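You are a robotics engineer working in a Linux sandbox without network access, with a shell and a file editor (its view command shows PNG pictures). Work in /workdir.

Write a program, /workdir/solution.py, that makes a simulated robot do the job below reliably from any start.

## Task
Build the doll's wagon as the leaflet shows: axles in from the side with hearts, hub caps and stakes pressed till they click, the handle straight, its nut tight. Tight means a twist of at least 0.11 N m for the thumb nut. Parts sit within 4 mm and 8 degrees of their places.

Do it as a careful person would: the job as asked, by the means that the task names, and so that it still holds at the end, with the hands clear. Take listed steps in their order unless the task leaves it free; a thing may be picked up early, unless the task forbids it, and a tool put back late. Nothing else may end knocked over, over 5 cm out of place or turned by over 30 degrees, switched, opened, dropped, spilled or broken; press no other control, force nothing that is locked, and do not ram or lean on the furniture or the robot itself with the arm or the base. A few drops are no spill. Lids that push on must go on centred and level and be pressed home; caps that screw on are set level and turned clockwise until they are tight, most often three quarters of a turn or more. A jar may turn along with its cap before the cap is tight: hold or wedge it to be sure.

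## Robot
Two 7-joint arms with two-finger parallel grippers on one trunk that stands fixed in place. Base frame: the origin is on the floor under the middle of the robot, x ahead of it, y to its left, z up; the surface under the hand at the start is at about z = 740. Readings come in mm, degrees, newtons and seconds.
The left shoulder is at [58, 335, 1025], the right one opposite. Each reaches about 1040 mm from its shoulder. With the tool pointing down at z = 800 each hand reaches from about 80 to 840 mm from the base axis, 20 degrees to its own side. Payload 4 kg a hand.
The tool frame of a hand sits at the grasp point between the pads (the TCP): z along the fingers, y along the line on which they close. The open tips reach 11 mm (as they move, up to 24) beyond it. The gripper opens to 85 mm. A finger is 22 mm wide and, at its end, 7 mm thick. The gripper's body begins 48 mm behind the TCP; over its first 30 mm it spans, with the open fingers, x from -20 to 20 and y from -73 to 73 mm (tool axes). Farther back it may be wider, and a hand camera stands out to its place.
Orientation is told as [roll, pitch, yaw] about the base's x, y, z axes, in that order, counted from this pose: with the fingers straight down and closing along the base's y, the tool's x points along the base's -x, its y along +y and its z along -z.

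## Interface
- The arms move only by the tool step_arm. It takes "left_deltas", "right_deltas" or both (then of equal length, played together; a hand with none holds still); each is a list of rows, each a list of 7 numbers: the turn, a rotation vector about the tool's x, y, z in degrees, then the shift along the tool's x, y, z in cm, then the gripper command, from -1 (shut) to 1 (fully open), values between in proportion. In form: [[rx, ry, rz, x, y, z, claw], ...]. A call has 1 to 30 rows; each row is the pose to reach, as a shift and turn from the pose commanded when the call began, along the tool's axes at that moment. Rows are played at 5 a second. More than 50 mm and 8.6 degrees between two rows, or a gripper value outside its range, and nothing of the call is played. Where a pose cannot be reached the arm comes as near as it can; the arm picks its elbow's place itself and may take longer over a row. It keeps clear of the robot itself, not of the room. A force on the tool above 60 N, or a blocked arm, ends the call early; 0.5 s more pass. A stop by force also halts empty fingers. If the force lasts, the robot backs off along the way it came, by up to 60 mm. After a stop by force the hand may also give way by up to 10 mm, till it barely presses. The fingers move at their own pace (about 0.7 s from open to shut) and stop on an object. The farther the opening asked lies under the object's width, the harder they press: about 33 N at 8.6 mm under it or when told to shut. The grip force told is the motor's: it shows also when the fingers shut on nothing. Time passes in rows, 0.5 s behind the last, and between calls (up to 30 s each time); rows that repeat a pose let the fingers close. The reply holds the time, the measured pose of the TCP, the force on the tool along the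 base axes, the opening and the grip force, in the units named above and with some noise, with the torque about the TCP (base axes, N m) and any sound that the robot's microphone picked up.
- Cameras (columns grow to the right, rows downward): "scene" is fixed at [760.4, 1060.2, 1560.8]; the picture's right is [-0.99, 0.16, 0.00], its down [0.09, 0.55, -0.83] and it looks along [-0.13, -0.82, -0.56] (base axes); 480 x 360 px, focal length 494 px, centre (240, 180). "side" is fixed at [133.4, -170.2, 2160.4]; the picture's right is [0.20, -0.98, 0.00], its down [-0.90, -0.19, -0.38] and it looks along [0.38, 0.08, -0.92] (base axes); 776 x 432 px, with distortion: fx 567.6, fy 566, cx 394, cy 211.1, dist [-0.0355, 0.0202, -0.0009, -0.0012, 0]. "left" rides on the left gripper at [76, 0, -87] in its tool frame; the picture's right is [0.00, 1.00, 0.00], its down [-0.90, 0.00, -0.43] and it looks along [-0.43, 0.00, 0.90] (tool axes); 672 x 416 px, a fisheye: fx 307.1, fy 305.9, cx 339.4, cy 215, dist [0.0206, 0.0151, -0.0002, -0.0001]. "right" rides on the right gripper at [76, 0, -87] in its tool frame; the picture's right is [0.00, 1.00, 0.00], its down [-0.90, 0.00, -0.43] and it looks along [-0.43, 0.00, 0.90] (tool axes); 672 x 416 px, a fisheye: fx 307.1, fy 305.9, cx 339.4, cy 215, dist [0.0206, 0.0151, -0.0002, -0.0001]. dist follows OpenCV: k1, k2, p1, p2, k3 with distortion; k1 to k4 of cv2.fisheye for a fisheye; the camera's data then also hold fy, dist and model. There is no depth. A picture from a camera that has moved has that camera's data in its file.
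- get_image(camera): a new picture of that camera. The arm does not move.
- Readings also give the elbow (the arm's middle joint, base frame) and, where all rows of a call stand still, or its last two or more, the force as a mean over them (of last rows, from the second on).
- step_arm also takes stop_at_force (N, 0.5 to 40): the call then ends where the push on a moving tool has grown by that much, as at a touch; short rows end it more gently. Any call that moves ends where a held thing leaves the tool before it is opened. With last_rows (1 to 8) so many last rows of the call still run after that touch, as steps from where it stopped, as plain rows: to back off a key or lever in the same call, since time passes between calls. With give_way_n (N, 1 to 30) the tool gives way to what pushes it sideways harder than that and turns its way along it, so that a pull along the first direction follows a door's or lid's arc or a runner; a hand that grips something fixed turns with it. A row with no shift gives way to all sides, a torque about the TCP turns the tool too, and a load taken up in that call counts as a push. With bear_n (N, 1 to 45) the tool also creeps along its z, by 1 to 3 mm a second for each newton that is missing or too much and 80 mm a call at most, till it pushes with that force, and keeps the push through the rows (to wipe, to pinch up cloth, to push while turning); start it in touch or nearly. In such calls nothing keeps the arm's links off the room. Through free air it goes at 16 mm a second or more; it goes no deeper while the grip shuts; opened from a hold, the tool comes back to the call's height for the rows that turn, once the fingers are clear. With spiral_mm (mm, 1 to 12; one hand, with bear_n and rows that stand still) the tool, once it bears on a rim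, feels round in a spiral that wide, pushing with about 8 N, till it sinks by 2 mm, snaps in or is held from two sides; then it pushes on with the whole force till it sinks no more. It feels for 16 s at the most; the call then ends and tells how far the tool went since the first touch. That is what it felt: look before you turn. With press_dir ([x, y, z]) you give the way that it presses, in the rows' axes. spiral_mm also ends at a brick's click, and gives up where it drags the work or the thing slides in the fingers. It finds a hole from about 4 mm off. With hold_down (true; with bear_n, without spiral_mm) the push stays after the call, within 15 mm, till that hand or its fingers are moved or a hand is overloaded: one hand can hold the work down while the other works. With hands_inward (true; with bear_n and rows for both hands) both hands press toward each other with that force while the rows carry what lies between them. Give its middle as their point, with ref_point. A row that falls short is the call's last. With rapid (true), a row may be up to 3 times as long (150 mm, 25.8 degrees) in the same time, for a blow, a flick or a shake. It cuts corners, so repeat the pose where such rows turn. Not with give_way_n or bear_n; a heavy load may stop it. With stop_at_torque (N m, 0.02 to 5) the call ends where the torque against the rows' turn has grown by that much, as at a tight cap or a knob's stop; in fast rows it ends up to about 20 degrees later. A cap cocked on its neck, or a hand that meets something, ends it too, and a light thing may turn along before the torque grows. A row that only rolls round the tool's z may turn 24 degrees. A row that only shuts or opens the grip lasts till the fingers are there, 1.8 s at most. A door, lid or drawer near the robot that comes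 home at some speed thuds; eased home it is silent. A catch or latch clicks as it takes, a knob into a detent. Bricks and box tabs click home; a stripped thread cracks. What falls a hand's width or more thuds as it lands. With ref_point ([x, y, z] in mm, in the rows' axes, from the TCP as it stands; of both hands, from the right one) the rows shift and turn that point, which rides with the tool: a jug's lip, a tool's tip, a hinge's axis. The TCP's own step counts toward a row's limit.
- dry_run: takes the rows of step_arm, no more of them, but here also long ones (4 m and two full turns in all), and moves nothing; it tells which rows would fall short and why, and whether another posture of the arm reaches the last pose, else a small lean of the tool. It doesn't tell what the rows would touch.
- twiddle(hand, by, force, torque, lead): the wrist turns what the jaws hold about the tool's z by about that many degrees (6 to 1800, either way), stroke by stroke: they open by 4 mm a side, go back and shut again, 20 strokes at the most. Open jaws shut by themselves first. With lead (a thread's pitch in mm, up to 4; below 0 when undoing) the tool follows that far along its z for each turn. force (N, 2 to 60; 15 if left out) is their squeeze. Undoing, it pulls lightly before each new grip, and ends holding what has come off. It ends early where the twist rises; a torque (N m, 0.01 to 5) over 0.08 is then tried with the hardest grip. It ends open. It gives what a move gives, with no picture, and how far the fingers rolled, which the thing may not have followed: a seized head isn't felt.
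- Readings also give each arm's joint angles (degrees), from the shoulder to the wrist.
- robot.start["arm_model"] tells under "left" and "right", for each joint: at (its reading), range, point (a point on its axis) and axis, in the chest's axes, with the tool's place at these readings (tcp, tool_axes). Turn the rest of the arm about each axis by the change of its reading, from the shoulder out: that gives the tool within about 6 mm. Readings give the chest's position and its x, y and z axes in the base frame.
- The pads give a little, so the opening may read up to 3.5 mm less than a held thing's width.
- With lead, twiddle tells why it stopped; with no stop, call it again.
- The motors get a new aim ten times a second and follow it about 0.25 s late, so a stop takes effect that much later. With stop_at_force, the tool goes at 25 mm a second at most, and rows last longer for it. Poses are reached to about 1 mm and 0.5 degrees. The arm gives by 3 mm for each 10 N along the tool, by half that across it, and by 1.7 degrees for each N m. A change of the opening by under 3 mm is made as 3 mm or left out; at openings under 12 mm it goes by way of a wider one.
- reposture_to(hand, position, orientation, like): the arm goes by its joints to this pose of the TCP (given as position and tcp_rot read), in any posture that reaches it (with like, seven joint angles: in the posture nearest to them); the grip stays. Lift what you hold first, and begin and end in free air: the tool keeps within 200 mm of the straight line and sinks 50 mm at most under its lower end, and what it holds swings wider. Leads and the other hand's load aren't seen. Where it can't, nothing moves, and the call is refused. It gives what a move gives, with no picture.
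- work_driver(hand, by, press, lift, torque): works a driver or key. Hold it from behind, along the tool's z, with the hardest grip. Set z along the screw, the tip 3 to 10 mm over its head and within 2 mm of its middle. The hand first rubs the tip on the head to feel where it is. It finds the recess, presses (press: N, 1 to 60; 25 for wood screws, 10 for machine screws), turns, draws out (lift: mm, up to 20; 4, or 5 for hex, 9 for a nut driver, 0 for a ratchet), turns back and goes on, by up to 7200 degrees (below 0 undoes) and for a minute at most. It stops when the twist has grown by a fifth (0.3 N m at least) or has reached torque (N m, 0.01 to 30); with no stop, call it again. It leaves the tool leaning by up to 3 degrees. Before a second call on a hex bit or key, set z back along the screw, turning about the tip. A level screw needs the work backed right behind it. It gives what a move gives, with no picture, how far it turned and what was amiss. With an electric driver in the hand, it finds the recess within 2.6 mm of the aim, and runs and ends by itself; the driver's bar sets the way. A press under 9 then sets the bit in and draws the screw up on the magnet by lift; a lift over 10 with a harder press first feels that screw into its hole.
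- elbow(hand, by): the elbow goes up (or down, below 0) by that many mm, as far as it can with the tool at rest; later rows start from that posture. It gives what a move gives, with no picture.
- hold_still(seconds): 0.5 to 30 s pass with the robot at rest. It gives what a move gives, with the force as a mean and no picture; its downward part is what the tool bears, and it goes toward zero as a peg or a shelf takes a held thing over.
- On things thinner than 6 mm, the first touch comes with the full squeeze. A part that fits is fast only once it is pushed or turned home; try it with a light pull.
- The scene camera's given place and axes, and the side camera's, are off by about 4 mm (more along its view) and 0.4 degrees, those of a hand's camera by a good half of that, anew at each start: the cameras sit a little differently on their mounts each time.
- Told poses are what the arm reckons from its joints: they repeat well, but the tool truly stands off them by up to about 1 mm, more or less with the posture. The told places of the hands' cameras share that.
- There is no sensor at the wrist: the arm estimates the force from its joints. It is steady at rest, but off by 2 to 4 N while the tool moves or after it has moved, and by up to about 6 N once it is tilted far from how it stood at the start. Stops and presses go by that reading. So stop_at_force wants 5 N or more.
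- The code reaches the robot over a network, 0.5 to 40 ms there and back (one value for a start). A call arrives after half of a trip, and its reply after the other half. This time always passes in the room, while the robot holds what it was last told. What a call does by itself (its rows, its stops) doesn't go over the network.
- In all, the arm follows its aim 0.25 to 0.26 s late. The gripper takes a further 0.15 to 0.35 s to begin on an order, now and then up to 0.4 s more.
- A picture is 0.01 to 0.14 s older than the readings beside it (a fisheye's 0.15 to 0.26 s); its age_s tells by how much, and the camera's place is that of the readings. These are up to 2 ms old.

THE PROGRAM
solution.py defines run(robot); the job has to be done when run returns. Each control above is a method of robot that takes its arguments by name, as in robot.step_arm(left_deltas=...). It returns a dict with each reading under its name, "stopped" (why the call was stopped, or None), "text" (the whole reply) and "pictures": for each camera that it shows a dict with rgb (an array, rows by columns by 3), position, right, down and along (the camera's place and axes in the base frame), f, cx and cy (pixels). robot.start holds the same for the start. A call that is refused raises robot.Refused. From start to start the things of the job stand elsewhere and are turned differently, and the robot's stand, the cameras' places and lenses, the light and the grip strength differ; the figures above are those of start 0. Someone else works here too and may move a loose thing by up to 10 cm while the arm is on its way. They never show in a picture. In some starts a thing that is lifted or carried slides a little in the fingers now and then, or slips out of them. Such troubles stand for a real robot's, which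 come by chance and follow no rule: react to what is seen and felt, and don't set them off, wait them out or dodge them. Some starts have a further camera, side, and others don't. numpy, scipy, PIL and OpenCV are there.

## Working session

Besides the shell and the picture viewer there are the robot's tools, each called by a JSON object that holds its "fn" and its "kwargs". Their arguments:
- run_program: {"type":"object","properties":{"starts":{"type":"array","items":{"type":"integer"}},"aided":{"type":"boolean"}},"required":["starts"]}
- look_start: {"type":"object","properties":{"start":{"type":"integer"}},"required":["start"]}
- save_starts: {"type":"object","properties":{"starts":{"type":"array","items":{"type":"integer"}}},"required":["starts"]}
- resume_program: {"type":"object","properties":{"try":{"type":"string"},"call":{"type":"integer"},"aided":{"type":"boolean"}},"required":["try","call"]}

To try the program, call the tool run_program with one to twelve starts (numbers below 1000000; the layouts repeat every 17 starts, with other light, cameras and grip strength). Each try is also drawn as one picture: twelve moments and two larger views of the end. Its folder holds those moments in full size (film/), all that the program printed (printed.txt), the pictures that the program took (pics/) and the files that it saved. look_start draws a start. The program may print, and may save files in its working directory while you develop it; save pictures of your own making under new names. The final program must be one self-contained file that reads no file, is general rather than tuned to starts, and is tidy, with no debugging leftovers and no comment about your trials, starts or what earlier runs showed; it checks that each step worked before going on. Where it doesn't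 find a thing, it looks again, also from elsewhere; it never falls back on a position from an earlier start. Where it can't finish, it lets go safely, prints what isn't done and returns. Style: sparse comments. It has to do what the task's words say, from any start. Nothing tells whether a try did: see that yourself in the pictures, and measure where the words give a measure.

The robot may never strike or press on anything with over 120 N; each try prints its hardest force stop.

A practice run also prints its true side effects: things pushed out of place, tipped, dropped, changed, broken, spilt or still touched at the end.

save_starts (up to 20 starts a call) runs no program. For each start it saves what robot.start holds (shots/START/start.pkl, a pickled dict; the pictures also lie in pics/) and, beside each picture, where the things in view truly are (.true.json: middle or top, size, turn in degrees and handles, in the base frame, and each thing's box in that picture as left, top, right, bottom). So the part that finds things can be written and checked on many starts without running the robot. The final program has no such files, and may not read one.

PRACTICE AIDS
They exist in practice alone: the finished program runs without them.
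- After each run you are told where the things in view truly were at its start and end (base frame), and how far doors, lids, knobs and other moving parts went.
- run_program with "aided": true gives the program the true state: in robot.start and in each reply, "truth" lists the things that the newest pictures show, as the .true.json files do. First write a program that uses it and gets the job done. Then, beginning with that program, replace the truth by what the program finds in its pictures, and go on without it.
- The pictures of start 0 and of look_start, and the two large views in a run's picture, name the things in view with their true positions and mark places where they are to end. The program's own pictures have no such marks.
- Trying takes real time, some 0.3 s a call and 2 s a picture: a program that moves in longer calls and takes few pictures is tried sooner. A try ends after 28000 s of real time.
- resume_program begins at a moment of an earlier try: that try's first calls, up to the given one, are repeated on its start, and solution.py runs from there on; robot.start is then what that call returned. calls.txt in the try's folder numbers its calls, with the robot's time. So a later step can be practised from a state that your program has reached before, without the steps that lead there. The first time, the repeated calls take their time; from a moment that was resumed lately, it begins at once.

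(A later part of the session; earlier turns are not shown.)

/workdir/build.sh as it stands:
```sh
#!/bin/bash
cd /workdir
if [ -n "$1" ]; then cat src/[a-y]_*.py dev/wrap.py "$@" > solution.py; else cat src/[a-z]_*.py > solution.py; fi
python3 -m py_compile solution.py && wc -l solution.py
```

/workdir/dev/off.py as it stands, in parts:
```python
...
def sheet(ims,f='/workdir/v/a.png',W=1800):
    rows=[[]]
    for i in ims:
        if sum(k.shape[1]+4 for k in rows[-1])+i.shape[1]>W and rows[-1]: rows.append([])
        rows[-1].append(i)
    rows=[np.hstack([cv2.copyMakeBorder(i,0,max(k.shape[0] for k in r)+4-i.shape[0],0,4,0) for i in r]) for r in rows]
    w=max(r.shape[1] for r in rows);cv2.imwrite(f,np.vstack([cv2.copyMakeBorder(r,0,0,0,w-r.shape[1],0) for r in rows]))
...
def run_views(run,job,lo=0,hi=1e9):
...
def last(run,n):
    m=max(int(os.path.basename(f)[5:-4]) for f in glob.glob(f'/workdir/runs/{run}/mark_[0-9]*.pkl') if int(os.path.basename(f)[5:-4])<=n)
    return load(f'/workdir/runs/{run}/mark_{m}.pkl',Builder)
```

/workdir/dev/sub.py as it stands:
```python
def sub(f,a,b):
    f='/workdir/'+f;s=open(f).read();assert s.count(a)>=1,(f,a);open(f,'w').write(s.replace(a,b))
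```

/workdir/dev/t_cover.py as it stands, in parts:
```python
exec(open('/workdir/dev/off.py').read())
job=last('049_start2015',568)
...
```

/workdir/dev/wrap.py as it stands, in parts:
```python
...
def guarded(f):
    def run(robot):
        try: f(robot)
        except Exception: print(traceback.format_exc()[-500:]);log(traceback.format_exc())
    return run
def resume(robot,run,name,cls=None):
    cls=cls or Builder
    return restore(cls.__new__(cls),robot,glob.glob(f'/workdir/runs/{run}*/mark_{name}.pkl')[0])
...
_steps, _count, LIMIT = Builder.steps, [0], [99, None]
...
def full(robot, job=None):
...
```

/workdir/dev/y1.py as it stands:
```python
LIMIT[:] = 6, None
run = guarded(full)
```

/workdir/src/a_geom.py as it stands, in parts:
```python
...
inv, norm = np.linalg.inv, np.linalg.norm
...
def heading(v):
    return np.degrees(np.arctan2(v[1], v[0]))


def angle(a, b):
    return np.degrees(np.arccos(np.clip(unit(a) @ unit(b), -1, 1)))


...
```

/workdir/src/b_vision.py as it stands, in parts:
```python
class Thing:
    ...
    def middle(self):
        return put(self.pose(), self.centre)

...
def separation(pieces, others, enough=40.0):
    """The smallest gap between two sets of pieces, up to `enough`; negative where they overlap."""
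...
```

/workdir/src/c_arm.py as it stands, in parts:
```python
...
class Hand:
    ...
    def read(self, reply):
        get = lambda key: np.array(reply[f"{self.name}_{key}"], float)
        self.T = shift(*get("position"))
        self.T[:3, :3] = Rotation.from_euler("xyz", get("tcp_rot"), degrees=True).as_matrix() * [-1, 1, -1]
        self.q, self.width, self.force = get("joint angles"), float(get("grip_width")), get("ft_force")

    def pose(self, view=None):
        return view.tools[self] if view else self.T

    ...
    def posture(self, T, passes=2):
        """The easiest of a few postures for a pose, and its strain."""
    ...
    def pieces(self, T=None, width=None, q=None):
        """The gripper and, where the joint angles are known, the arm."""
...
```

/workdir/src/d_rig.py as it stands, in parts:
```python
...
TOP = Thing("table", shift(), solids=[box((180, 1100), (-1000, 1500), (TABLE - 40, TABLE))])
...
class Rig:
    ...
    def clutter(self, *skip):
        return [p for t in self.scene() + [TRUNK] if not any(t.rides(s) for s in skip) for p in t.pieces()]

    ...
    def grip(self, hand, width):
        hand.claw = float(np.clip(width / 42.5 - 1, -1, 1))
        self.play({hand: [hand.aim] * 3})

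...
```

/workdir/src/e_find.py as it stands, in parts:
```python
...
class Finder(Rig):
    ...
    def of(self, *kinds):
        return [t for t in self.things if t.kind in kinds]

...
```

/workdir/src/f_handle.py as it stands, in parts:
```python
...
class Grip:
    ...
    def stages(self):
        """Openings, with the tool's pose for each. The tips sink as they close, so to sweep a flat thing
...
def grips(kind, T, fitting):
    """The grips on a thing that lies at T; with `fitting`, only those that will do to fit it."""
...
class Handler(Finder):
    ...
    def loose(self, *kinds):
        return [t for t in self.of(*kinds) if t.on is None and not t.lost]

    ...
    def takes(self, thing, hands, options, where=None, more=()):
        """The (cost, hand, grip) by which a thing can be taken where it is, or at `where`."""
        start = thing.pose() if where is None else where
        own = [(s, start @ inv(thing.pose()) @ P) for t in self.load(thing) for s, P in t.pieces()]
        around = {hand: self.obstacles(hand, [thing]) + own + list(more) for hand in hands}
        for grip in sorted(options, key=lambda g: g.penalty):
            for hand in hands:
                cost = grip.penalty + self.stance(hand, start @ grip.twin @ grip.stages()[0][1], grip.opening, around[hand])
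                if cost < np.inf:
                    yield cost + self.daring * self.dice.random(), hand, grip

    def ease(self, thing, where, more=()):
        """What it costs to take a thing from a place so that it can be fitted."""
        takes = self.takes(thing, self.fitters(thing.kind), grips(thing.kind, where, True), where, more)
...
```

```bash
cd /workdir; python3 - <<'E'
exec(open('dev/sub.py').read())
sub('src/f_handle.py','''                if cost < np.inf:
                    yield cost + self.daring * self.dice.random(), hand, grip
''','''                if cost < np.inf:
                    squared = [(s, start @ grip.twin @ grip.T @ inv(grip.held)) for s in thing.solids]
                    sweeps = grip.held is not grip.T and separation(squared, self.clutter(thing), 0) < 0
                    yield cost + 2 * sweeps + self.daring * self.dice.random(), hand, grip
''')
E
cat > dev/y3.py <<'E'
LIMIT[:] = 6, 'pressing the left stakes'
def go(robot):
    job=resume(robot,'049_start2015','550'); full(robot,job)
run = guarded(go)
E
./build.sh dev/y3.py
```

```text
2214 solution.py
```

{"fn": "resume_program", "kwargs": {"try": "049_start2015", "call": 550}}

```text
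start 2015: the program ran to its end; ended at 1448 s after 235 calls; force stops 0; side effects: none; picture: runs/050_start2015/film.png
truly, at the start (base frame, mm): doll wagon body middle [587.0, -76.0, 768.0], turned 89.0 degrees; wagon axle middle [673.0, 170.0, 761.0], turned -176.0 degrees; wagon wheel middle [549.0, 201.0, 774.0], turned -95.0 degrees; wagon wheel middle [542.0, 122.0, 774.0], turned -95.0 degrees; wagon axle middle [717.0, 174.0, 761.0], turned -176.0 degrees; wagon wheel middle [605.0, 197.0, 774.0], turned -95.0 degrees; wagon wheel middle [598.0, 117.0, 774.0], turned -95.0 degrees; long side rail middle [566.0, -486.0, 745.0], turned 3.0 degrees; short end rail middle [751.0, -363.0, 745.0], turned -87.0 degrees; long side rail middle [595.0, -442.0, 745.0], turned 0.0 degrees; short end rail middle [873.0, -391.0, 745.0], turned 86.0 degrees; wagon handle middle [677.0, -310.0, 744.0], turned -81.0 degrees; hub cap middle [420.0, 129.0, 746.0], turned -39.0 degrees; hub cap middle [862.0, 179.0, 746.0], turned -38.0 degrees; corner stake middle [690.0, -165.0, 748.0], turned 90.0 degrees; corner stake middle [908.0, -387.0, 748.0], turned 80.0 degrees
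truly, at the end (base frame, mm): doll wagon body middle [469.0, -135.0, 782.0], turned 79.0 degrees; wagon axle middle [453.0, -232.0, 767.0], turned 79.0 degrees; wagon wheel middle [389.0, -219.0, 768.0], turned -101.0 degrees; wagon wheel middle [534.0, -122.0, 768.0], turned -101.0 degrees; wagon axle middle [473.0, -111.0, 767.0], turned 79.0 degrees; wagon wheel middle [410.0, -99.0, 768.0], turned -101.0 degrees; wagon wheel middle [514.0, -244.0, 768.0], turned -101.0 degrees; long side rail middle [566.0, -486.0, 745.0], turned 3.0 degrees; short end rail middle [751.0, -363.0, 745.0], turned -87.0 degrees; long side rail middle [595.0, -442.0, 745.0], turned 0.0 degrees; short end rail middle [874.0, -392.0, 745.0], turned 85.0 degrees; wagon handle middle [677.0, -311.0, 744.0], turned -81.0 degrees; hub cap middle [396.0, -96.0, 767.0], turned -101.0 degrees; hub cap middle [375.0, -216.0, 767.0], turned 79.0 degrees; corner stake middle [405.0, -249.0, 827.0], turned -42.0 degrees; corner stake middle [488.0, -264.0, 827.0], turned -57.0 degrees
halt pressing the left stakes 1448
```

```bash
cd /workdir; H=60 W=170 ./tr 050_start2015 550 800 | grep -v see_body
```

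```text
550 STEP rear right stake
554 > take right stake [ 908.8 -387.5 747.5] slant 79 at [-20.7 -2.1 -13.8] open 68 pen 2.8
563 fit#72 reach stake on - q=0.96 ok moved [ 0.6 1.5 -0. ] [-0. 0. 0.4] 
574 > set_down right stake [ 907.3 -392.9 807. ]
585 fit#73 set_down stake on - q=0.32 FAIL moved [-1.7 -1.4 -0. ] [-0. 0. -6.3] 
585 > locate stake [ 650. -179.9 747.5]
596 fit#76 recognise stake ok moved [-5.5 0.8 0.5] at [ 644.5 -179.1 748. ] 
596 > take right stake [ 644.5 -179.1 748. ] slant 43 at [ 20.3 -0. -44.8] open 24 pen 0.0
605 fit#78 reach stake on - q=0.91 ok moved [ 0.5 0.6 -0. ] [-0. 0. -0.1] 
610 > present right stake [ 645.3 -178.2 808.9]
622 fit#80 in_hand stake 2 snug final [ 1.2 -0.1 -0.4] q=0.91/0.91 gain 0 snug [ 1. -0.2 -0.4] slid [ 1.9 -0.2 -1.1] 0.6 was now 
622 > insert right stake [ 487.4 -266.4 864.9]
630 fit#81 sits stake on body q=1.00 ok moved [ 1.5 0.6 -0.9] [ 0.6 -0.2 0.1] 
630 STEP front left stake
634 > take right stake [ 670.4 -340.7 754.7] slant 117 at [19.6 0. -5.1] open 31 pen 0.4
638 fit#84 reach stake on - q=0.96 ok moved [-0. 0.2 -0. ] [-0. -0. -1.4] 
643 > set_down right stake [ 670.6 -340.6 815.1]
651 fit#85 set_down stake on - q=0.93 ok moved [ 0.8 -0.2 -0. ] [0. 0. 0.7] 
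651 > take right stake [ 610.8 -260.2 747.5] slant 45 at [ 20.5 -0. -44.2] open 24 pen 0.0
663 fit#87 reach stake on - q=0.89 ok moved [-0.7 1. -0. ] [ 0. 0. -0.3] 
668 > present right stake [ 610.1 -259.7 807.8]
681 fit#89 in_hand stake 2 snug final [0.2 0.1 0.3] q=0.94/0.94 gain 1 snug [0.4 0.1 0. ] slid [0.3 0.2 0.3] -2.0 was now 
681 > insert right stake [436.7 -78.5 864.7]
688 fit#90 sits stake on body q=0.63 ok moved [-0.4 0.3 -1.5] [ 0.2 0. -0. ] 
688 STEP front right stake
691 > take right stake [ 851.8 -358.5 754.6] slant 76 at [ 19.3 9.9 -15.9] open 68 pen 3.2
704 fit#93 reach stake on - q=0.98 ok moved [0.6 0.6 0. ] [ 0. -0. 2.3] 
715 > set_down right stake [ 855.2 -364.1 814.2]
725 fit#94 set_down stake on - q=0.32 FAIL moved [ 0.6 0.7 -0. ] [ 0. 0. -32.4] 
725 > locate stake [ 650. -199.9 747.5]
733 fit#97 recognise stake ok moved [-1. 0.1 0.7] at [ 649.1 -199.8 748.2] 
733 > take right stake [ 649.1 -199.8 748.2] slant 96 at [ 18.3 0. -13. ] open 31 pen 0.0
738 fit#99 reach stake on - q=0.93 ok moved [ 0.1 -0.2 0. ] [ 0. -0. -0.] 
743 > set_down right stake [ 649.3 -200.4 808.8]
751 fit#100 set_down stake on - q=0.93 ok moved [-0.3 0. 0. ] [0. 0. 0.6] 
751 > take right stake [ 629.7 -199.9 747.5] slant 45 at [ 20.5 0. -44.2] open 24 pen 0.0
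761 fit#102 reach stake on - q=0.93 ok moved [-0.2 0.4 0. ] [-0. -0. -0.3] 
766 > present right stake [ 629.2 -200.2 808.5]
777 fit#104 in_hand stake 2 snug final [ 1. -0. -0.4] q=0.94/0.91 gain -2 snug [ 0.6 0. -0.3] slid [ 0.7 0.1 -0.2] -2.2 was now 
777 > insert right stake [519.5 -94.8 864.4]
785 fit#105 sits stake on body q=0.84 ok moved [ 1.2 1. -0.3] [ 0.7 -0.6 0.1] 
785 STEP pressing the left stakes
```

```bash
cd /workdir; for r in 049_start2016 049_start2017; do n=$(grep -n "TROUBLE the fingers missed" runs/$r/log.txt | head -1 | cut -d: -f1); sed -n "$((n-13)),$((n+1))p" runs/$r/log.txt | cut -c1-175; grep -A40 "TROUBLE the fingers missed" runs/$r/log.txt | grep -E "recogn|> take" | head -3| cut -c1-175; done; for r in 046 047 049; do grep -h "TROUBLE" runs/$r*/log.txt | sed 's/^\[[^]]*\] //; s/\[.*//' ; done | sort | uniq -c | sort -rn
```

```text
[940 1754s]     step_ r 8 [ 484.2 -116.9  959.4] w 36.1 F [ 1.4 -0.6  0.9] q [ 18  30 -11  83   3  71 -40]   
[942 1755s] fit#127 see_body body on - q=0.84 ok moved [-0.3  0.1 -0. ] [-0.   0.  -0.1] 
[942 1755s] > take right short rail  [ 838.6 -437.   745. ] slant 165 at [ 0.9  0.  28. ] open 36 pen 0.4
[943 1757s]     step_ r 3 [ 484.1 -117.4  959.6] w 55.2 F [ 1.4 -0.6  1. ] q [ 18  30 -11  83   3  71 -40]   
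[944 1759s]     step_ r 9 [ 702.2 -243.   898.9] w 55.2 F [ 0.4  0.  -0.9] q [  5  49  -6  58   4  67 -27]   
[945 1761s]     step_ r 8 [ 822.3 -430.4  830.7] w 55.2 F [1.9 0.5 2.1] q [ -7  66  -2  36   6  63 -16]   
[947 1762s] fit#128 doubt body q=0.00 ok moved [0. 0. 0.] [0. 0. 0.] 
[947 1762s] fit#129 reach short rail on - q=1.00 ok moved [ 0.1 -0.  -0. ] [-0. -0. -0.] 
[948 1764s]     step_ r 3 [ 822.4 -430.2  831.9] w 36.1 F [1.8 0.4 2.2] q [ -7  66  -2  36   6  63 -16]   
[949 1765s]     step_ r 5 [ 829.8 -433.2  802.2] w 36.1 F [ 1.7 -1.1  1.7] q [ -7  69  -2  34   6  62 -16]   
[950 1768s]     step_ r 7 [ 838.5 -436.2  768. ] w 36.1 F [ 1.3 -0.7  0.3] q [ -7  73  -2  31   6  61 -16] {'stop_at_force': 12}  
[951 1769s]     step_ r 3 [ 838.7 -436.1  768.5] w 0.0 F [ 1.8 -0.1  0.6] q [ -7  74  -2  31   6  62 -16]   
[952 1771s]     step_ r 3 [ 838.7 -436.1  768.5] w 36.1 F [ 1.8 -0.1  0.7] q [ -7  74  -2  31   6  61 -16]   
[952 1771s] TROUBLE the fingers missed the short rail ['fetch_for:1825', 'fetch:1412', 'g:2166', 'take:1293', 'reach:1287']
[952 1771s] > tidy_up
[968 1798s] fit#131 recognise short rail ok  moved [ 32.1 -83.8  -0. ] at [ 870.8 -520.8  745. ] 
[978 1813s] fit#132 recognise short rail ok  moved [-0.   0.1 -0. ] at [ 870.8 -520.7  745. ] 
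[982 1820s] > take right short rail  [ 870.8 -520.7  745. ] slant 155 at [-2.  -0.  28.3] open 36 pen 0.6
[855 1631s] fit#115 set_down long rail on - q=1.00 ok moved [ 0.4 -4.7  0. ] [ 0.  -0.  -1.4] 
[855 1631s] > take right long rail  [ 630.4 -494.6  745. ] slant 180 at [-0.   0.  25.9] open 36 pen 0.0
[856 1633s]     step_ r 3 [ 629.7 -477.2  823.3] w 55.6 F [-0.5 -0.2 -1.9] q [-30  63   1  53 -31  84 129]   
[857 1634s]     step_ r 5 [ 622.3 -486.9  815.2] w 55.6 F [-0.3 -0.9 -1.3] q [-18  56   9  63 -21  72 120]   
[858 1635s]     step_ r 4 [ 630.1 -494.6  831.2] w 55.6 F [-1.3 -0.3 -0.2] q [ -8  50  17  71 -15  61 115]   
[859 1637s]     repos r 0 [ 630.6 -494.5  830.9] w 55.6 F [-1.4  0.4 -0.5] q [-17  50  -2  70   2  60 103]   
[861 1638s] fit#116 doubt body q=0.00 ok moved [0. 0. 0.] [0. 0. 0.] 
[861 1638s] fit#117 reach long rail on - q=0.76 ok moved [1.7 0.1 0. ] [-0.  0.  1.] 
[862 1640s]     step_ r 3 [ 630.6 -494.6  831.3] w 36.4 F [-1.4  0.4 -0.6] q [-17  50  -2  70   2  60 103]   
[863 1641s]     step_ r 5 [ 632.5 -494.7  800.7] w 36.8 F [-1.3  0.2 -0.2] q [-17  52  -2  70   2  57 105]   
[864 1643s]     step_ r 7 [ 632.8 -494.4  772.1] w 37.6 F [-1.7  1.1  9.8] q [-17  55  -2  71   2  54 104] {'stop_at_force': 12}  
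[865 1649s]     step_ r 3 [ 634.2 -495.7  773.7] w 0.0 F [-1.1  0.2 10.2] q [-18  54  -2  72   2  53 105]   
[866 1651s]     step_ r 3 [ 634.  -495.7  773.8] w 36.0 F [-0.2  1.  -0.4] q [-18  54  -2  72   2  53 104]   
[866 1651s] TROUBLE the fingers missed the long rail ['fetch_for:1825', 'fetch:1412', 'g:2166', 'take:1293', 'reach:1287']
[866 1651s] > tidy_up
[882 1672s] fit#120 recognise long rail ok  moved [ 8.1 -1.1 -0. ] at [ 640.2 -495.6  745. ] 
[886 1678s] > take right long rail  [ 640.2 -495.6  745. ] slant 180 at [25.   0.  25.9] open 36 pen 0.2
      7 TROUBLE the stake cannot be taken 
      7 TROUBLE something slipped from the left hand 
      5 TROUBLE the fingers met something at the long rail 
      3 TROUBLE the stake is not where it was 
      3 TROUBLE something slipped from the right hand 
      2 TROUBLE the short rail is not where it was 
      2 TROUBLE the fingers missed the stake 
      2 TROUBLE the body is not where it was 
      2 TROUBLE a move was refused: it found no way there; nothing moved 
      1 TROUBLE the wheel is not where it was 
      1 TROUBLE the fingers missed the short rail 
      1 TROUBLE the fingers missed the long rail 
      1 TROUBLE the fingers missed the cap 
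      1 TROUBLE stopped on the way: stopped in row 16 (right hand): the arm was blocked (upper arm on something outside); the commanded pose is now the measured one 
```

```bash
cd /workdir; ./build.sh dev/y1.py
```

```text
2212 solution.py
```

{"fn": "run_program", "kwargs": {"starts": [2022,2023,2024,2025,2026,2027,2028,2032]}}

```text
start 2022: the program ran to its end; ended at 1095 s after 604 calls; force stops 0; side effects: none; picture: runs/051_start2022/film.png
truly, at the start (base frame, mm): doll wagon body middle [621.0, -39.0, 768.0], turned 99.0 degrees; wagon axle middle [644.0, 296.0, 761.0], turned -179.0 degrees; wagon wheel middle [504.0, 309.0, 774.0], turned -122.0 degrees; wagon wheel middle [461.0, 242.0, 774.0], turned -122.0 degrees; wagon axle middle [688.0, 297.0, 761.0], turned -179.0 degrees; wagon wheel middle [551.0, 280.0, 774.0], turned -122.0 degrees; wagon wheel middle [509.0, 212.0, 774.0], turned -122.0 degrees; long side rail middle [627.0, -352.0, 745.0], turned 0.0 degrees; short end rail middle [742.0, -255.0, 745.0], turned -101.0 degrees; long side rail middle [550.0, -477.0, 745.0], turned -51.0 degrees; short end rail middle [745.0, -492.0, 745.0], turned -82.0 degrees; wagon handle middle [503.0, -267.0, 744.0], turned 8.0 degrees; hub cap middle [817.0, 360.0, 746.0], turned -169.0 degrees; hub cap middle [463.0, -19.0, 746.0], turned 96.0 degrees; corner stake middle [480.0, -59.0, 748.0], turned 85.0 degrees; corner stake middle [526.0, -300.0, 748.0], turned -154.0 degrees
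truly, at the end (base frame, mm): doll wagon body middle [454.0, -152.0, 768.0], turned -180.0 degrees; wagon axle middle [551.0, -151.0, 783.0], turned 0.0 degrees; wagon wheel middle [551.0, -88.0, 782.0], turned 0.0 degrees; wagon wheel middle [551.0, -214.0, 782.0], turned 0.0 degrees; wagon axle middle [428.0, -152.0, 783.0], turned 1.0 degrees; wagon wheel middle [427.0, -88.0, 782.0], turned -179.0 degrees; wagon wheel middle [428.0, -214.0, 782.0], turned -179.0 degrees; long side rail middle [627.0, -352.0, 745.0], turned 0.0 degrees; short end rail middle [742.0, -255.0, 745.0], turned -101.0 degrees; long side rail middle [550.0, -477.0, 745.0], turned -51.0 degrees; short end rail middle [745.0, -492.0, 745.0], turned -82.0 degrees; wagon handle middle [503.0, -267.0, 744.0], turned 8.0 degrees; hub cap middle [807.0, 391.0, 749.0], turned -121.0 degrees; hub cap middle [427.0, -73.0, 783.0], turned 1.0 degrees; corner stake middle [330.0, -30.0, 748.0], turned 152.0 degrees; corner stake middle [526.0, -300.0, 748.0], turned -154.0 degrees
front axle: the body is not where it was
second front wheel: the wheel is not where it was
rear hub cap: something slipped from the left hand
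rear hub cap: the cap cannot be taken
rear hub cap: the cap cannot be taken
rear hub cap: the cap cannot be taken
rear hub cap: the cap cannot be taken
halt troubles 1095

start 2023: the program ran to its end; ended at 2586 s after 1278 calls; force stops 0; side effects: none; picture: runs/051_start2023/film.png
truly, at the start (base frame, mm): doll wagon body middle [614.0, -65.0, 768.0], turned 93.0 degrees; wagon axle middle [657.0, 260.0, 761.0], turned -174.0 degrees; wagon wheel middle [468.0, 244.0, 774.0], turned -74.0 degrees; wagon wheel middle [491.0, 167.0, 774.0], turned -74.0 degrees; wagon axle middle [701.0, 264.0, 761.0], turned -174.0 degrees; wagon wheel middle [522.0, 260.0, 774.0], turned -74.0 degrees; wagon wheel middle [544.0, 183.0, 774.0], turned -74.0 degrees; long side rail middle [481.0, -11.0, 745.0], turned 82.0 degrees; short end rail middle [764.0, -351.0, 745.0], turned 170.0 degrees; long side rail middle [535.0, -422.0, 745.0], turned 41.0 degrees; short end rail middle [796.0, -465.0, 745.0], turned 66.0 degrees; wagon handle middle [627.0, -286.0, 744.0], turned -21.0 degrees; hub cap middle [792.0, 281.0, 746.0], turned -40.0 degrees; hub cap middle [789.0, 204.0, 746.0], turned 96.0 degrees; corner stake middle [659.0, 120.0, 748.0], turned -23.0 degrees; corner stake middle [495.0, -134.0, 748.0], turned -82.0 degrees
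truly, at the end (base frame, mm): doll wagon body middle [491.0, -119.0, 782.0], turned 80.0 degrees; wagon axle middle [497.0, -94.0, 767.0], turned 80.0 degrees; wagon wheel middle [536.0, -226.0, 768.0], turned 80.0 degrees; wagon wheel middle [411.0, -205.0, 768.0], turned -101.0 degrees; wagon axle middle [474.0, -216.0, 767.0], turned -100.0 degrees; wagon wheel middle [556.0, -105.0, 768.0], turned 80.0 degrees; wagon wheel middle [433.0, -83.0, 768.0], turned -101.0 degrees; long side rail middle [444.0, -146.0, 827.0], turned 80.0 degrees; short end rail middle [470.0, -240.0, 837.0], turned 170.0 degrees; long side rail middle [526.0, -162.0, 827.0], turned 80.0 degrees; short end rail middle [501.0, -69.0, 837.0], turned 170.0 degrees; wagon handle middle [516.0, 26.0, 784.0], turned 82.0 degrees; hub cap middle [419.0, -80.0, 767.0], turned 80.0 degrees; hub cap middle [396.0, -202.0, 767.0], turned 80.0 degrees; corner stake middle [428.0, -233.0, 826.0], turned -71.0 degrees; corner stake middle [458.0, -61.0, 826.0], turned -175.0 degrees
front axle: the fingers missed the long rail
second front wheel: something slipped from the left hand
left: [] 2561

start 2024: the program ran to its end; ended at 2763 s after 1521 calls; force stops 0; side effects: none; picture: runs/051_start2024/film.png
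truly, at the start (base frame, mm): doll wagon body middle [597.0, 20.0, 768.0], turned 89.0 degrees; wagon axle middle [670.0, 280.0, 761.0], turned 145.0 degrees; wagon wheel middle [490.0, 409.0, 774.0], turned -79.0 degrees; wagon wheel middle [506.0, 331.0, 774.0], turned -79.0 degrees; wagon axle middle [706.0, 255.0, 761.0], turned 145.0 degrees; wagon wheel middle [545.0, 420.0, 774.0], turned -79.0 degrees; wagon wheel middle [560.0, 342.0, 774.0], turned -79.0 degrees; long side rail middle [583.0, -206.0, 745.0], turned -164.0 degrees; short end rail middle [755.0, -287.0, 745.0], turned -91.0 degrees; long side rail middle [637.0, -397.0, 745.0], turned 87.0 degrees; short end rail middle [476.0, -309.0, 745.0], turned -179.0 degrees; wagon handle middle [870.0, -280.0, 744.0], turned 64.0 degrees; hub cap middle [805.0, 355.0, 746.0], turned -117.0 degrees; hub cap middle [691.0, -6.0, 746.0], turned -49.0 degrees; corner stake middle [674.0, -160.0, 748.0], turned -121.0 degrees; corner stake middle [698.0, -251.0, 748.0], turned 141.0 degrees
truly, at the end (base frame, mm): doll wagon body middle [513.0, -93.0, 782.0], turned 81.0 degrees; wagon axle middle [498.0, -189.0, 767.0], turned 81.0 degrees; wagon wheel middle [434.0, -179.0, 768.0], turned -100.0 degrees; wagon wheel middle [559.0, -199.0, 768.0], turned -99.0 degrees; wagon axle middle [517.0, -68.0, 767.0], turned 80.0 degrees; wagon wheel middle [578.0, -78.0, 768.0], turned 80.0 degrees; wagon wheel middle [453.0, -56.0, 768.0], turned -99.0 degrees; long side rail middle [466.0, -122.0, 827.0], turned -99.0 degrees; short end rail middle [493.0, -214.0, 837.0], turned -9.0 degrees; long side rail middle [547.0, -135.0, 827.0], turned -99.0 degrees; short end rail middle [520.0, -43.0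, 837.0], turned 170.0 degrees; wagon handle middle [537.0, 53.0, 784.0], turned 81.0 degrees; hub cap middle [440.0, -54.0, 767.0], turned -100.0 degrees; hub cap middle [420.0, -177.0, 767.0], turned -99.0 degrees; corner stake middle [479.0, -36.0, 826.0], turned -54.0 degrees; corner stake middle [534.0, -221.0, 826.0], turned 99.0 degrees
right rail: the fingers missed the long rail
left: [] 2737

start 2025: the program ran to its end; ended at 2719 s after 1431 calls; force stops 0; side effects: none; picture: runs/051_start2025/film.png
truly, at the start (base frame, mm): doll wagon body middle [644.0, 26.0, 768.0], turned 86.0 degrees; wagon axle middle [674.0, 298.0, 761.0], turned -180.0 degrees; wagon wheel middle [562.0, 301.0, 774.0], turned -90.0 degrees; wagon wheel middle [562.0, 221.0, 774.0], turned -90.0 degrees; wagon axle middle [718.0, 298.0, 761.0], turned -180.0 degrees; wagon wheel middle [618.0, 301.0, 774.0], turned -90.0 degrees; wagon wheel middle [618.0, 221.0, 774.0], turned -90.0 degrees; long side rail middle [584.0, -295.0, 745.0], turned -1.0 degrees; short end rail middle [749.0, -216.0, 745.0], turned -95.0 degrees; long side rail middle [534.0, -415.0, 745.0], turned 56.0 degrees; short end rail middle [743.0, -356.0, 745.0], turned -113.0 degrees; wagon handle middle [500.0, -12.0, 744.0], turned -111.0 degrees; hub cap middle [763.0, 110.0, 746.0], turned -143.0 degrees; hub cap middle [610.0, -199.0, 746.0], turned 157.0 degrees; corner stake middle [760.0, 329.0, 748.0], turned 153.0 degrees; corner stake middle [542.0, -177.0, 748.0], turned -93.0 degrees
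truly, at the end (base frame, mm): doll wagon body middle [510.0, -77.0, 782.0], turned 78.0 degrees; wagon axle middle [491.0, -173.0, 767.0], turned 78.0 degrees; wagon wheel middle [427.0, -159.0, 768.0], turned -103.0 degrees; wagon wheel middle [576.0, -66.0, 768.0], turned -103.0 degrees; wagon axle middle [516.0, -52.0, 767.0], turned 77.0 degrees; wagon wheel middle [452.0, -38.0, 768.0], turned -102.0 degrees; wagon wheel middle [551.0, -186.0, 768.0], turned -101.0 degrees; long side rail middle [542.0, -121.0, 827.0], turned -102.0 degrees; short end rail middle [521.0, -28.0, 837.0], turned -12.0 degrees; long side rail middle [462.0, -103.0, 827.0], turned 78.0 degrees; short end rail middle [485.0, -197.0, 837.0], turned -13.0 degrees; wagon handle middle [540.0, 67.0, 784.0], turned 79.0 degrees; hub cap middle [413.0, -157.0, 767.0], turned -102.0 degrees; hub cap middle [439.0, -35.0, 767.0], turned -103.0 degrees; corner stake middle [443.0, -189.0, 826.0], turned 94.0 degrees; corner stake middle [525.0, -206.0, 826.0], turned -42.0 degrees
front axle: the axle does not go in
turning the wagon over: something slipped from the right hand
left: [] 2695

start 2026: the program ran to its end; ended at 2591 s after 1409 calls; force stops 0; side effects: none; picture: runs/051_start2026/film.png
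truly, at the start (base frame, mm): doll wagon body middle [605.0, 49.0, 768.0], turned 90.0 degrees; wagon axle middle [700.0, 371.0, 761.0], turned -175.0 degrees; wagon wheel middle [501.0, 398.0, 774.0], turned -103.0 degrees; wagon wheel middle [484.0, 320.0, 774.0], turned -103.0 degrees; wagon axle middle [744.0, 375.0, 761.0], turned -175.0 degrees; wagon wheel middle [556.0, 386.0, 774.0], turned -103.0 degrees; wagon wheel middle [538.0, 308.0, 774.0], turned -103.0 degrees; long side rail middle [540.0, -224.0, 745.0], turned 8.0 degrees; short end rail middle [651.0, -372.0, 745.0], turned -147.0 degrees; long side rail middle [554.0, -300.0, 745.0], turned 178.0 degrees; short end rail middle [706.0, -192.0, 745.0], turned 61.0 degrees; wagon handle middle [416.0, 49.0, 744.0], turned 28.0 degrees; hub cap middle [689.0, 163.0, 746.0], turned -18.0 degrees; hub cap middle [506.0, 198.0, 746.0], turned -82.0 degrees; corner stake middle [691.0, 228.0, 748.0], turned -6.0 degrees; corner stake middle [438.0, 179.0, 748.0], turned 131.0 degrees
truly, at the end (base frame, mm): doll wagon body middle [514.0, -96.0, 782.0], turned 80.0 degrees; wagon axle middle [521.0, -71.0, 767.0], turned 80.0 degrees; wagon wheel middle [560.0, -203.0, 768.0], turned 81.0 degrees; wagon wheel middle [435.0, -181.0, 768.0], turned -101.0 degrees; wagon axle middle [498.0, -193.0, 767.0], turned 80.0 degrees; wagon wheel middle [580.0, -82.0, 768.0], turned 80.0 degrees; wagon wheel middle [457.0, -60.0, 768.0], turned -101.0 degrees; long side rail middle [468.0, -123.0, 827.0], turned -100.0 degrees; short end rail middle [524.0, -46.0, 837.0], turned 170.0 degrees; long side rail middle [549.0, -139.0, 827.0], turned 80.0 degrees; short end rail middle [493.0, -216.0, 837.0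], turned 170.0 degrees; wagon handle middle [540.0, 49.0, 784.0], turned 81.0 degrees; hub cap middle [443.0, -57.0, 767.0], turned 80.0 degrees; hub cap middle [421.0, -179.0, 767.0], turned -100.0 degrees; corner stake middle [482.0, -38.0, 826.0], turned 96.0 degrees; corner stake middle [452.0, -210.0, 826.0], turned 50.0 degrees
left: [] 2565

start 2027: the program ran to its end; ended at 2600 s after 1309 calls; force stops 0; side effects: none; picture: runs/051_start2027/film.png
truly, at the start (base frame, mm): doll wagon body middle [598.0, -77.0, 768.0], turned 90.0 degrees; wagon axle middle [729.0, 286.0, 761.0], turned 166.0 degrees; wagon wheel middle [466.0, 310.0, 774.0], turned -66.0 degrees; wagon wheel middle [499.0, 237.0, 774.0], turned -66.0 degrees; wagon axle middle [772.0, 275.0, 761.0], turned 166.0 degrees; wagon wheel middle [517.0, 333.0, 774.0], turned -66.0 degrees; wagon wheel middle [550.0, 260.0, 774.0], turned -66.0 degrees; long side rail middle [578.0, -317.0, 745.0], turned 9.0 degrees; short end rail middle [797.0, -365.0, 745.0], turned -82.0 degrees; long side rail middle [591.0, -526.0, 745.0], turned 29.0 degrees; short end rail middle [738.0, -322.0, 745.0], turned -97.0 degrees; wagon handle middle [439.0, -148.0, 744.0], turned 125.0 degrees; hub cap middle [588.0, 122.0, 746.0], turned -61.0 degrees; hub cap middle [436.0, 75.0, 746.0], turned -166.0 degrees; corner stake middle [752.0, 130.0, 748.0], turned 15.0 degrees; corner stake middle [467.0, -144.0, 752.0], turned -4.0 degrees
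truly, at the end (base frame, mm): doll wagon body middle [489.0, -118.0, 782.0], turned 80.0 degrees; wagon axle middle [496.0, -94.0, 767.0], turned 79.0 degrees; wagon wheel middle [410.0, -203.0, 768.0], turned 79.0 degrees; wagon wheel middle [533.0, -227.0, 768.0], turned -100.0 degrees; wagon axle middle [474.0, -215.0, 767.0], turned 79.0 degrees; wagon wheel middle [432.0, -81.0, 768.0], turned 80.0 degrees; wagon wheel middle [555.0, -105.0, 768.0], turned 79.0 degrees; long side rail middle [443.0, -145.0, 827.0], turned -100.0 degrees; short end rail middle [499.0, -68.0, 837.0], turned 169.0 degrees; long side rail middle [523.0, -161.0, 827.0], turned 80.0 degrees; short end rail middle [467.0, -238.0, 837.0], turned -11.0 degrees; wagon handle middle [515.0, 27.0, 784.0], turned 81.0 degrees; hub cap middle [396.0, -201.0, 767.0], turned -101.0 degrees; hub cap middle [419.0, -79.0, 767.0], turned 79.0 degrees; corner stake middle [540.0, -76.0, 826.0], turned -39.0 degrees; corner stake middle [508.0, -247.0, 826.0], turned 95.0 degrees
rear axle: something slipped from the left hand
front rail: the fingers missed the short rail
left: [] 2576

start 2028: the program ran to its end; ended at 2698 s after 1352 calls; force stops 0; side effects: none; picture: runs/051_start2028/film.png
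truly, at the start (base frame, mm): doll wagon body middle [605.0, -51.0, 768.0], turned 90.0 degrees; wagon axle middle [749.0, 267.0, 761.0], turned -178.0 degrees; wagon wheel middle [487.0, 293.0, 774.0], turned -84.0 degrees; wagon wheel middle [495.0, 214.0, 774.0], turned -84.0 degrees; wagon axle middle [793.0, 268.0, 761.0], turned -178.0 degrees; wagon wheel middle [543.0, 299.0, 774.0], turned -84.0 degrees; wagon wheel middle [550.0, 219.0, 774.0], turned -84.0 degrees; long side rail middle [602.0, -350.0, 745.0], turned -3.0 degrees; short end rail middle [467.0, -173.0, 745.0], turned -138.0 degrees; long side rail middle [608.0, -462.0, 745.0], turned -148.0 degrees; short end rail middle [809.0, -360.0, 745.0], turned 2.0 degrees; wagon handle middle [657.0, -232.0, 744.0], turned -4.0 degrees; hub cap middle [342.0, 69.0, 746.0], turned 155.0 degrees; hub cap middle [612.0, 120.0, 746.0], turned -139.0 degrees; corner stake middle [491.0, 85.0, 748.0], turned -146.0 degrees; corner stake middle [506.0, -283.0, 748.0], turned 35.0 degrees
truly, at the end (base frame, mm): doll wagon body middle [513.0, -73.0, 782.0], turned 78.0 degrees; wagon axle middle [520.0, -49.0, 767.0], turned 78.0 degrees; wagon wheel middle [431.0, -156.0, 768.0], turned 78.0 degrees; wagon wheel middle [555.0, -182.0, 768.0], turned 79.0 degrees; wagon axle middle [495.0, -169.0, 767.0], turned -102.0 degrees; wagon wheel middle [456.0, -35.0, 768.0], turned -102.0 degrees; wagon wheel middle [579.0, -61.0, 768.0], turned 77.0 degrees; long side rail middle [465.0, -99.0, 827.0], turned -102.0 degrees; short end rail middle [489.0, -193.0, 837.0], turned 168.0 degrees; long side rail middle [548.0, -117.0, 827.0], turned -102.0 degrees; short end rail middle [524.0, -24.0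, 837.0], turned 168.0 degrees; wagon handle middle [541.0, 71.0, 784.0], turned 80.0 degrees; hub cap middle [417.0, -153.0, 767.0], turned -102.0 degrees; hub cap middle [443.0, -32.0, 767.0], turned -102.0 degrees; corner stake middle [482.0, -15.0, 826.0], turned 63.0 degrees; corner stake middle [564.0, -32.0, 826.0], turned -57.0 degrees
second rear wheel: something slipped from the left hand
handle: something slipped from the left hand
left: [] 2675

start 2032: the program ran to its end; ended at 2568 s after 1284 calls; force stops 0; side effects: none; picture: runs/051_start2032/film.png
truly, at the start (base frame, mm): doll wagon body middle [587.0, -76.0, 768.0], turned 89.0 degrees; wagon axle middle [673.0, 170.0, 761.0], turned -176.0 degrees; wagon wheel middle [549.0, 201.0, 774.0], turned -95.0 degrees; wagon wheel middle [542.0, 122.0, 774.0], turned -95.0 degrees; wagon axle middle [717.0, 174.0, 761.0], turned -176.0 degrees; wagon wheel middle [605.0, 197.0, 774.0], turned -95.0 degrees; wagon wheel middle [598.0, 117.0, 774.0], turned -95.0 degrees; long side rail middle [566.0, -486.0, 745.0], turned 3.0 degrees; short end rail middle [751.0, -363.0, 745.0], turned -87.0 degrees; long side rail middle [595.0, -442.0, 745.0], turned 0.0 degrees; short end rail middle [873.0, -391.0, 745.0], turned 86.0 degrees; wagon handle middle [677.0, -310.0, 744.0], turned -81.0 degrees; hub cap middle [420.0, 129.0, 746.0], turned -39.0 degrees; hub cap middle [862.0, 179.0, 746.0], turned -38.0 degrees; corner stake middle [690.0, -165.0, 748.0], turned 90.0 degrees; corner stake middle [908.0, -387.0, 748.0], turned 80.0 degrees
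truly, at the end (base frame, mm): doll wagon body middle [471.0, -131.0, 782.0], turned 80.0 degrees; wagon axle middle [478.0, -107.0, 767.0], turned 80.0 degrees; wagon wheel middle [391.0, -217.0, 768.0], turned -101.0 degrees; wagon wheel middle [537.0, -118.0, 768.0], turned -101.0 degrees; wagon axle middle [455.0, -228.0, 767.0], turned -100.0 degrees; wagon wheel middle [414.0, -95.0, 768.0], turned -100.0 degrees; wagon wheel middle [516.0, -239.0, 768.0], turned 80.0 degrees; long side rail middle [505.0, -174.0, 827.0], turned -100.0 degrees; short end rail middle [449.0, -251.0, 837.0], turned -10.0 degrees; long side rail middle [424.0, -159.0, 827.0], turned -100.0 degrees; short end rail middle [481.0, -82.0, 837.0], turned -11.0 degrees; wagon handle middle [496.0, 14.0, 784.0], turned 81.0 degrees; hub cap middle [400.0, -92.0, 767.0], turned 80.0 degrees; hub cap middle [378.0, -215.0, 767.0], turned 80.0 degrees; corner stake middle [408.0, -245.0, 826.0], turned -59.0 degrees; corner stake middle [491.0, -260.0, 826.0], turned -57.0 degrees
front right stake: something slipped from the right hand
left: [] 2544
```

```bash
cd /workdir; grep -l leant runs/051*/log.txt; ./lg 051_start2022 'STEP|TROUB|> take|> set_down|> locate|recognise|left the' 170 | tail -28; cat > /tmp/a.py <<'E'
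exec(open('/workdir/dev/off.py').read())
def rep(job,t,fit=False,n=6):
  for h in job.hands:
    rows=[]
    for g in grips(t.kind,t.pose(),fit):
        P=t.pose()@g.twin@g.stages()[0][1]
        q,s=h.posture(P,1)
        if s>=1: continue
        pc=h.pieces(P,g.opening,q)
        gaps={o.kind+str(i):round(separation(pc,o.pieces(),12),1) for i,o in enumerate(job.things+[TOP]) }
        gaps.update({'room%d'%i:round(separation(pc,[p],12),1) for i,p in enumerate(job.fixed[1].pieces())})
        gaps={k:float(v) for k,v in gaps.items() if v<1}
        rows.append((min(gaps.values(),default=1),round(g.penalty,1),g.width,g.opening,round(angle(P[:3,2],-Z)),round(heading(P[:3,2])),round(s,2),gaps))
    print(h.name,t.kind,t.middle(),t.pose()[:3,2],len(rows))
    for r in sorted(rows,key=lambda r:-r[0])[:n]: print('  ',r)
E
cat /tmp/a.py | tail -n +2 >> dev/off.py; cat > /tmp/a.py <<'E'
exec(open('/workdir/dev/off.py').read())
job=last('051_start2022',600)
print(job.of('block')[0].T[:3,3])
rep(job,job.loose('cap')[0])
V=run_views('051_start2022',job,575,604)
sheet([cv2.resize(np.clip(v.rgb[::-1,::-1,::-1]*190,0,255).astype(np.uint8),None,fx=1.3,fy=1.3) for v in V[:4]])
E
python3 /tmp/a.py
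```

```text
[380 718s] > locate wheel [550.7 280.2 774. ]
[391 736s] fit#51 recognise wheel ok moved [ 0.3 -0.1 0. ] at [550.9 280.1 774. ] 
[391 736s] STEP second front wheel
[394 739s] > take left wheel [550.9 280.1 774. ] slant 90 at [-14.9 0. -6. ] open 78 pen 0.2
[427 798s] STEP second rear wheel
[432 807s] > take left wheel [503.9 304. 774. ] slant 90 at [-10.9 0. -6. ] open 78 pen 0.0
[468 872s] STEP front hub cap
[473 881s] > take left cap [369.5 69.2 746.4] slant 35 at [ -5. -0. -27.7] open 32 pen 0.2
[520 970s] STEP rear hub cap
[525 980s] > take left cap [816.1 359.9 746.4] slant 45 at [ -9.5 0. -26.4] open 32 pen 0.0
[541 1006s] step_ l 8 [812.5 352.1 821.2] w 0.0 F [ 1.8 -0.7 -1.5]  stopped in row 7 (left hand): the held thing left the tool; the commanded pose is now the measured one
[541 1006s] TROUBLE something slipped from the left hand ['take:1302', 'lift:1314', 'line:751', 'lines:748', 'play:741']
[545 1010s] > locate cap [817. 359.9 800.8]
[558 1030s] fit#74 recognise cap ok moved [-14.6 30.5 -54.2] at [802.4 390.4 746.6] 
[558 1030s] STEP rear hub cap
[561 1032s] TROUBLE the cap cannot be taken ['attempt:2040', 'fit_cap:1777', 'slip_on:1758', 'fetch:1418', 'move_aside:1386']
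[564 1038s] > locate cap [802.4 390.4 746.6]
[573 1051s] fit#77 recognise cap ok moved [-0.1 -0.2 -0. ] at [802.3 390.2 746.6] 
[573 1051s] STEP rear hub cap
[576 1054s] TROUBLE the cap cannot be taken ['attempt:2040', 'fit_cap:1777', 'slip_on:1758', 'fetch:1418', 'move_aside:1386']
[579 1059s] > locate cap [802.3 390.2 746.6]
[587 1071s] fit#80 recognise cap ok moved [-0.2 -0. -0. ] at [802.1 390.2 746.6] 
[587 1071s] STEP rear hub cap
[590 1074s] TROUBLE the cap cannot be taken ['attempt:2040', 'fit_cap:1777', 'slip_on:1758', 'fetch:1418', 'move_aside:1386']
[593 1079s] > locate cap [802.1 390.2 746.6]
[601 1093s] fit#83 recognise cap ok moved [ 0.3 -0.1 -0. ] at [802.4 390.1 746.6] 
[601 1093s] STEP rear hub cap
[604 1095s] TROUBLE the cap cannot be taken ['attempt:2040', 'fit_cap:1777', 'slip_on:1758', 'fetch:1418', 'move_aside:1386']
[744.82 -87.24 740.  ]
left cap [802.13 390.2  746.6 ] [ 0. -0.  1.] 150
   (1, 0.2, 17.6, 31.6, 15, 0, np.float64(0.95), {})
   (1, 0.8, 17.6, 24.6, 15, 0, np.float64(0.95), {})
   (1, 0.2, 17.6, 31.6, 15, -15, np.float64(0.19), {})
   (1, 0.8, 17.6, 24.6, 15, -15, np.float64(0.19), {})
   (1, 0.2, 17.6, 31.6, 15, -30, 0.0, {})
   (1, 0.8, 17.6, 24.6, 15, -30, 0.0, {})
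right cap [802.13 390.2  746.6 ] [ 0. -0.  1.] 0
```

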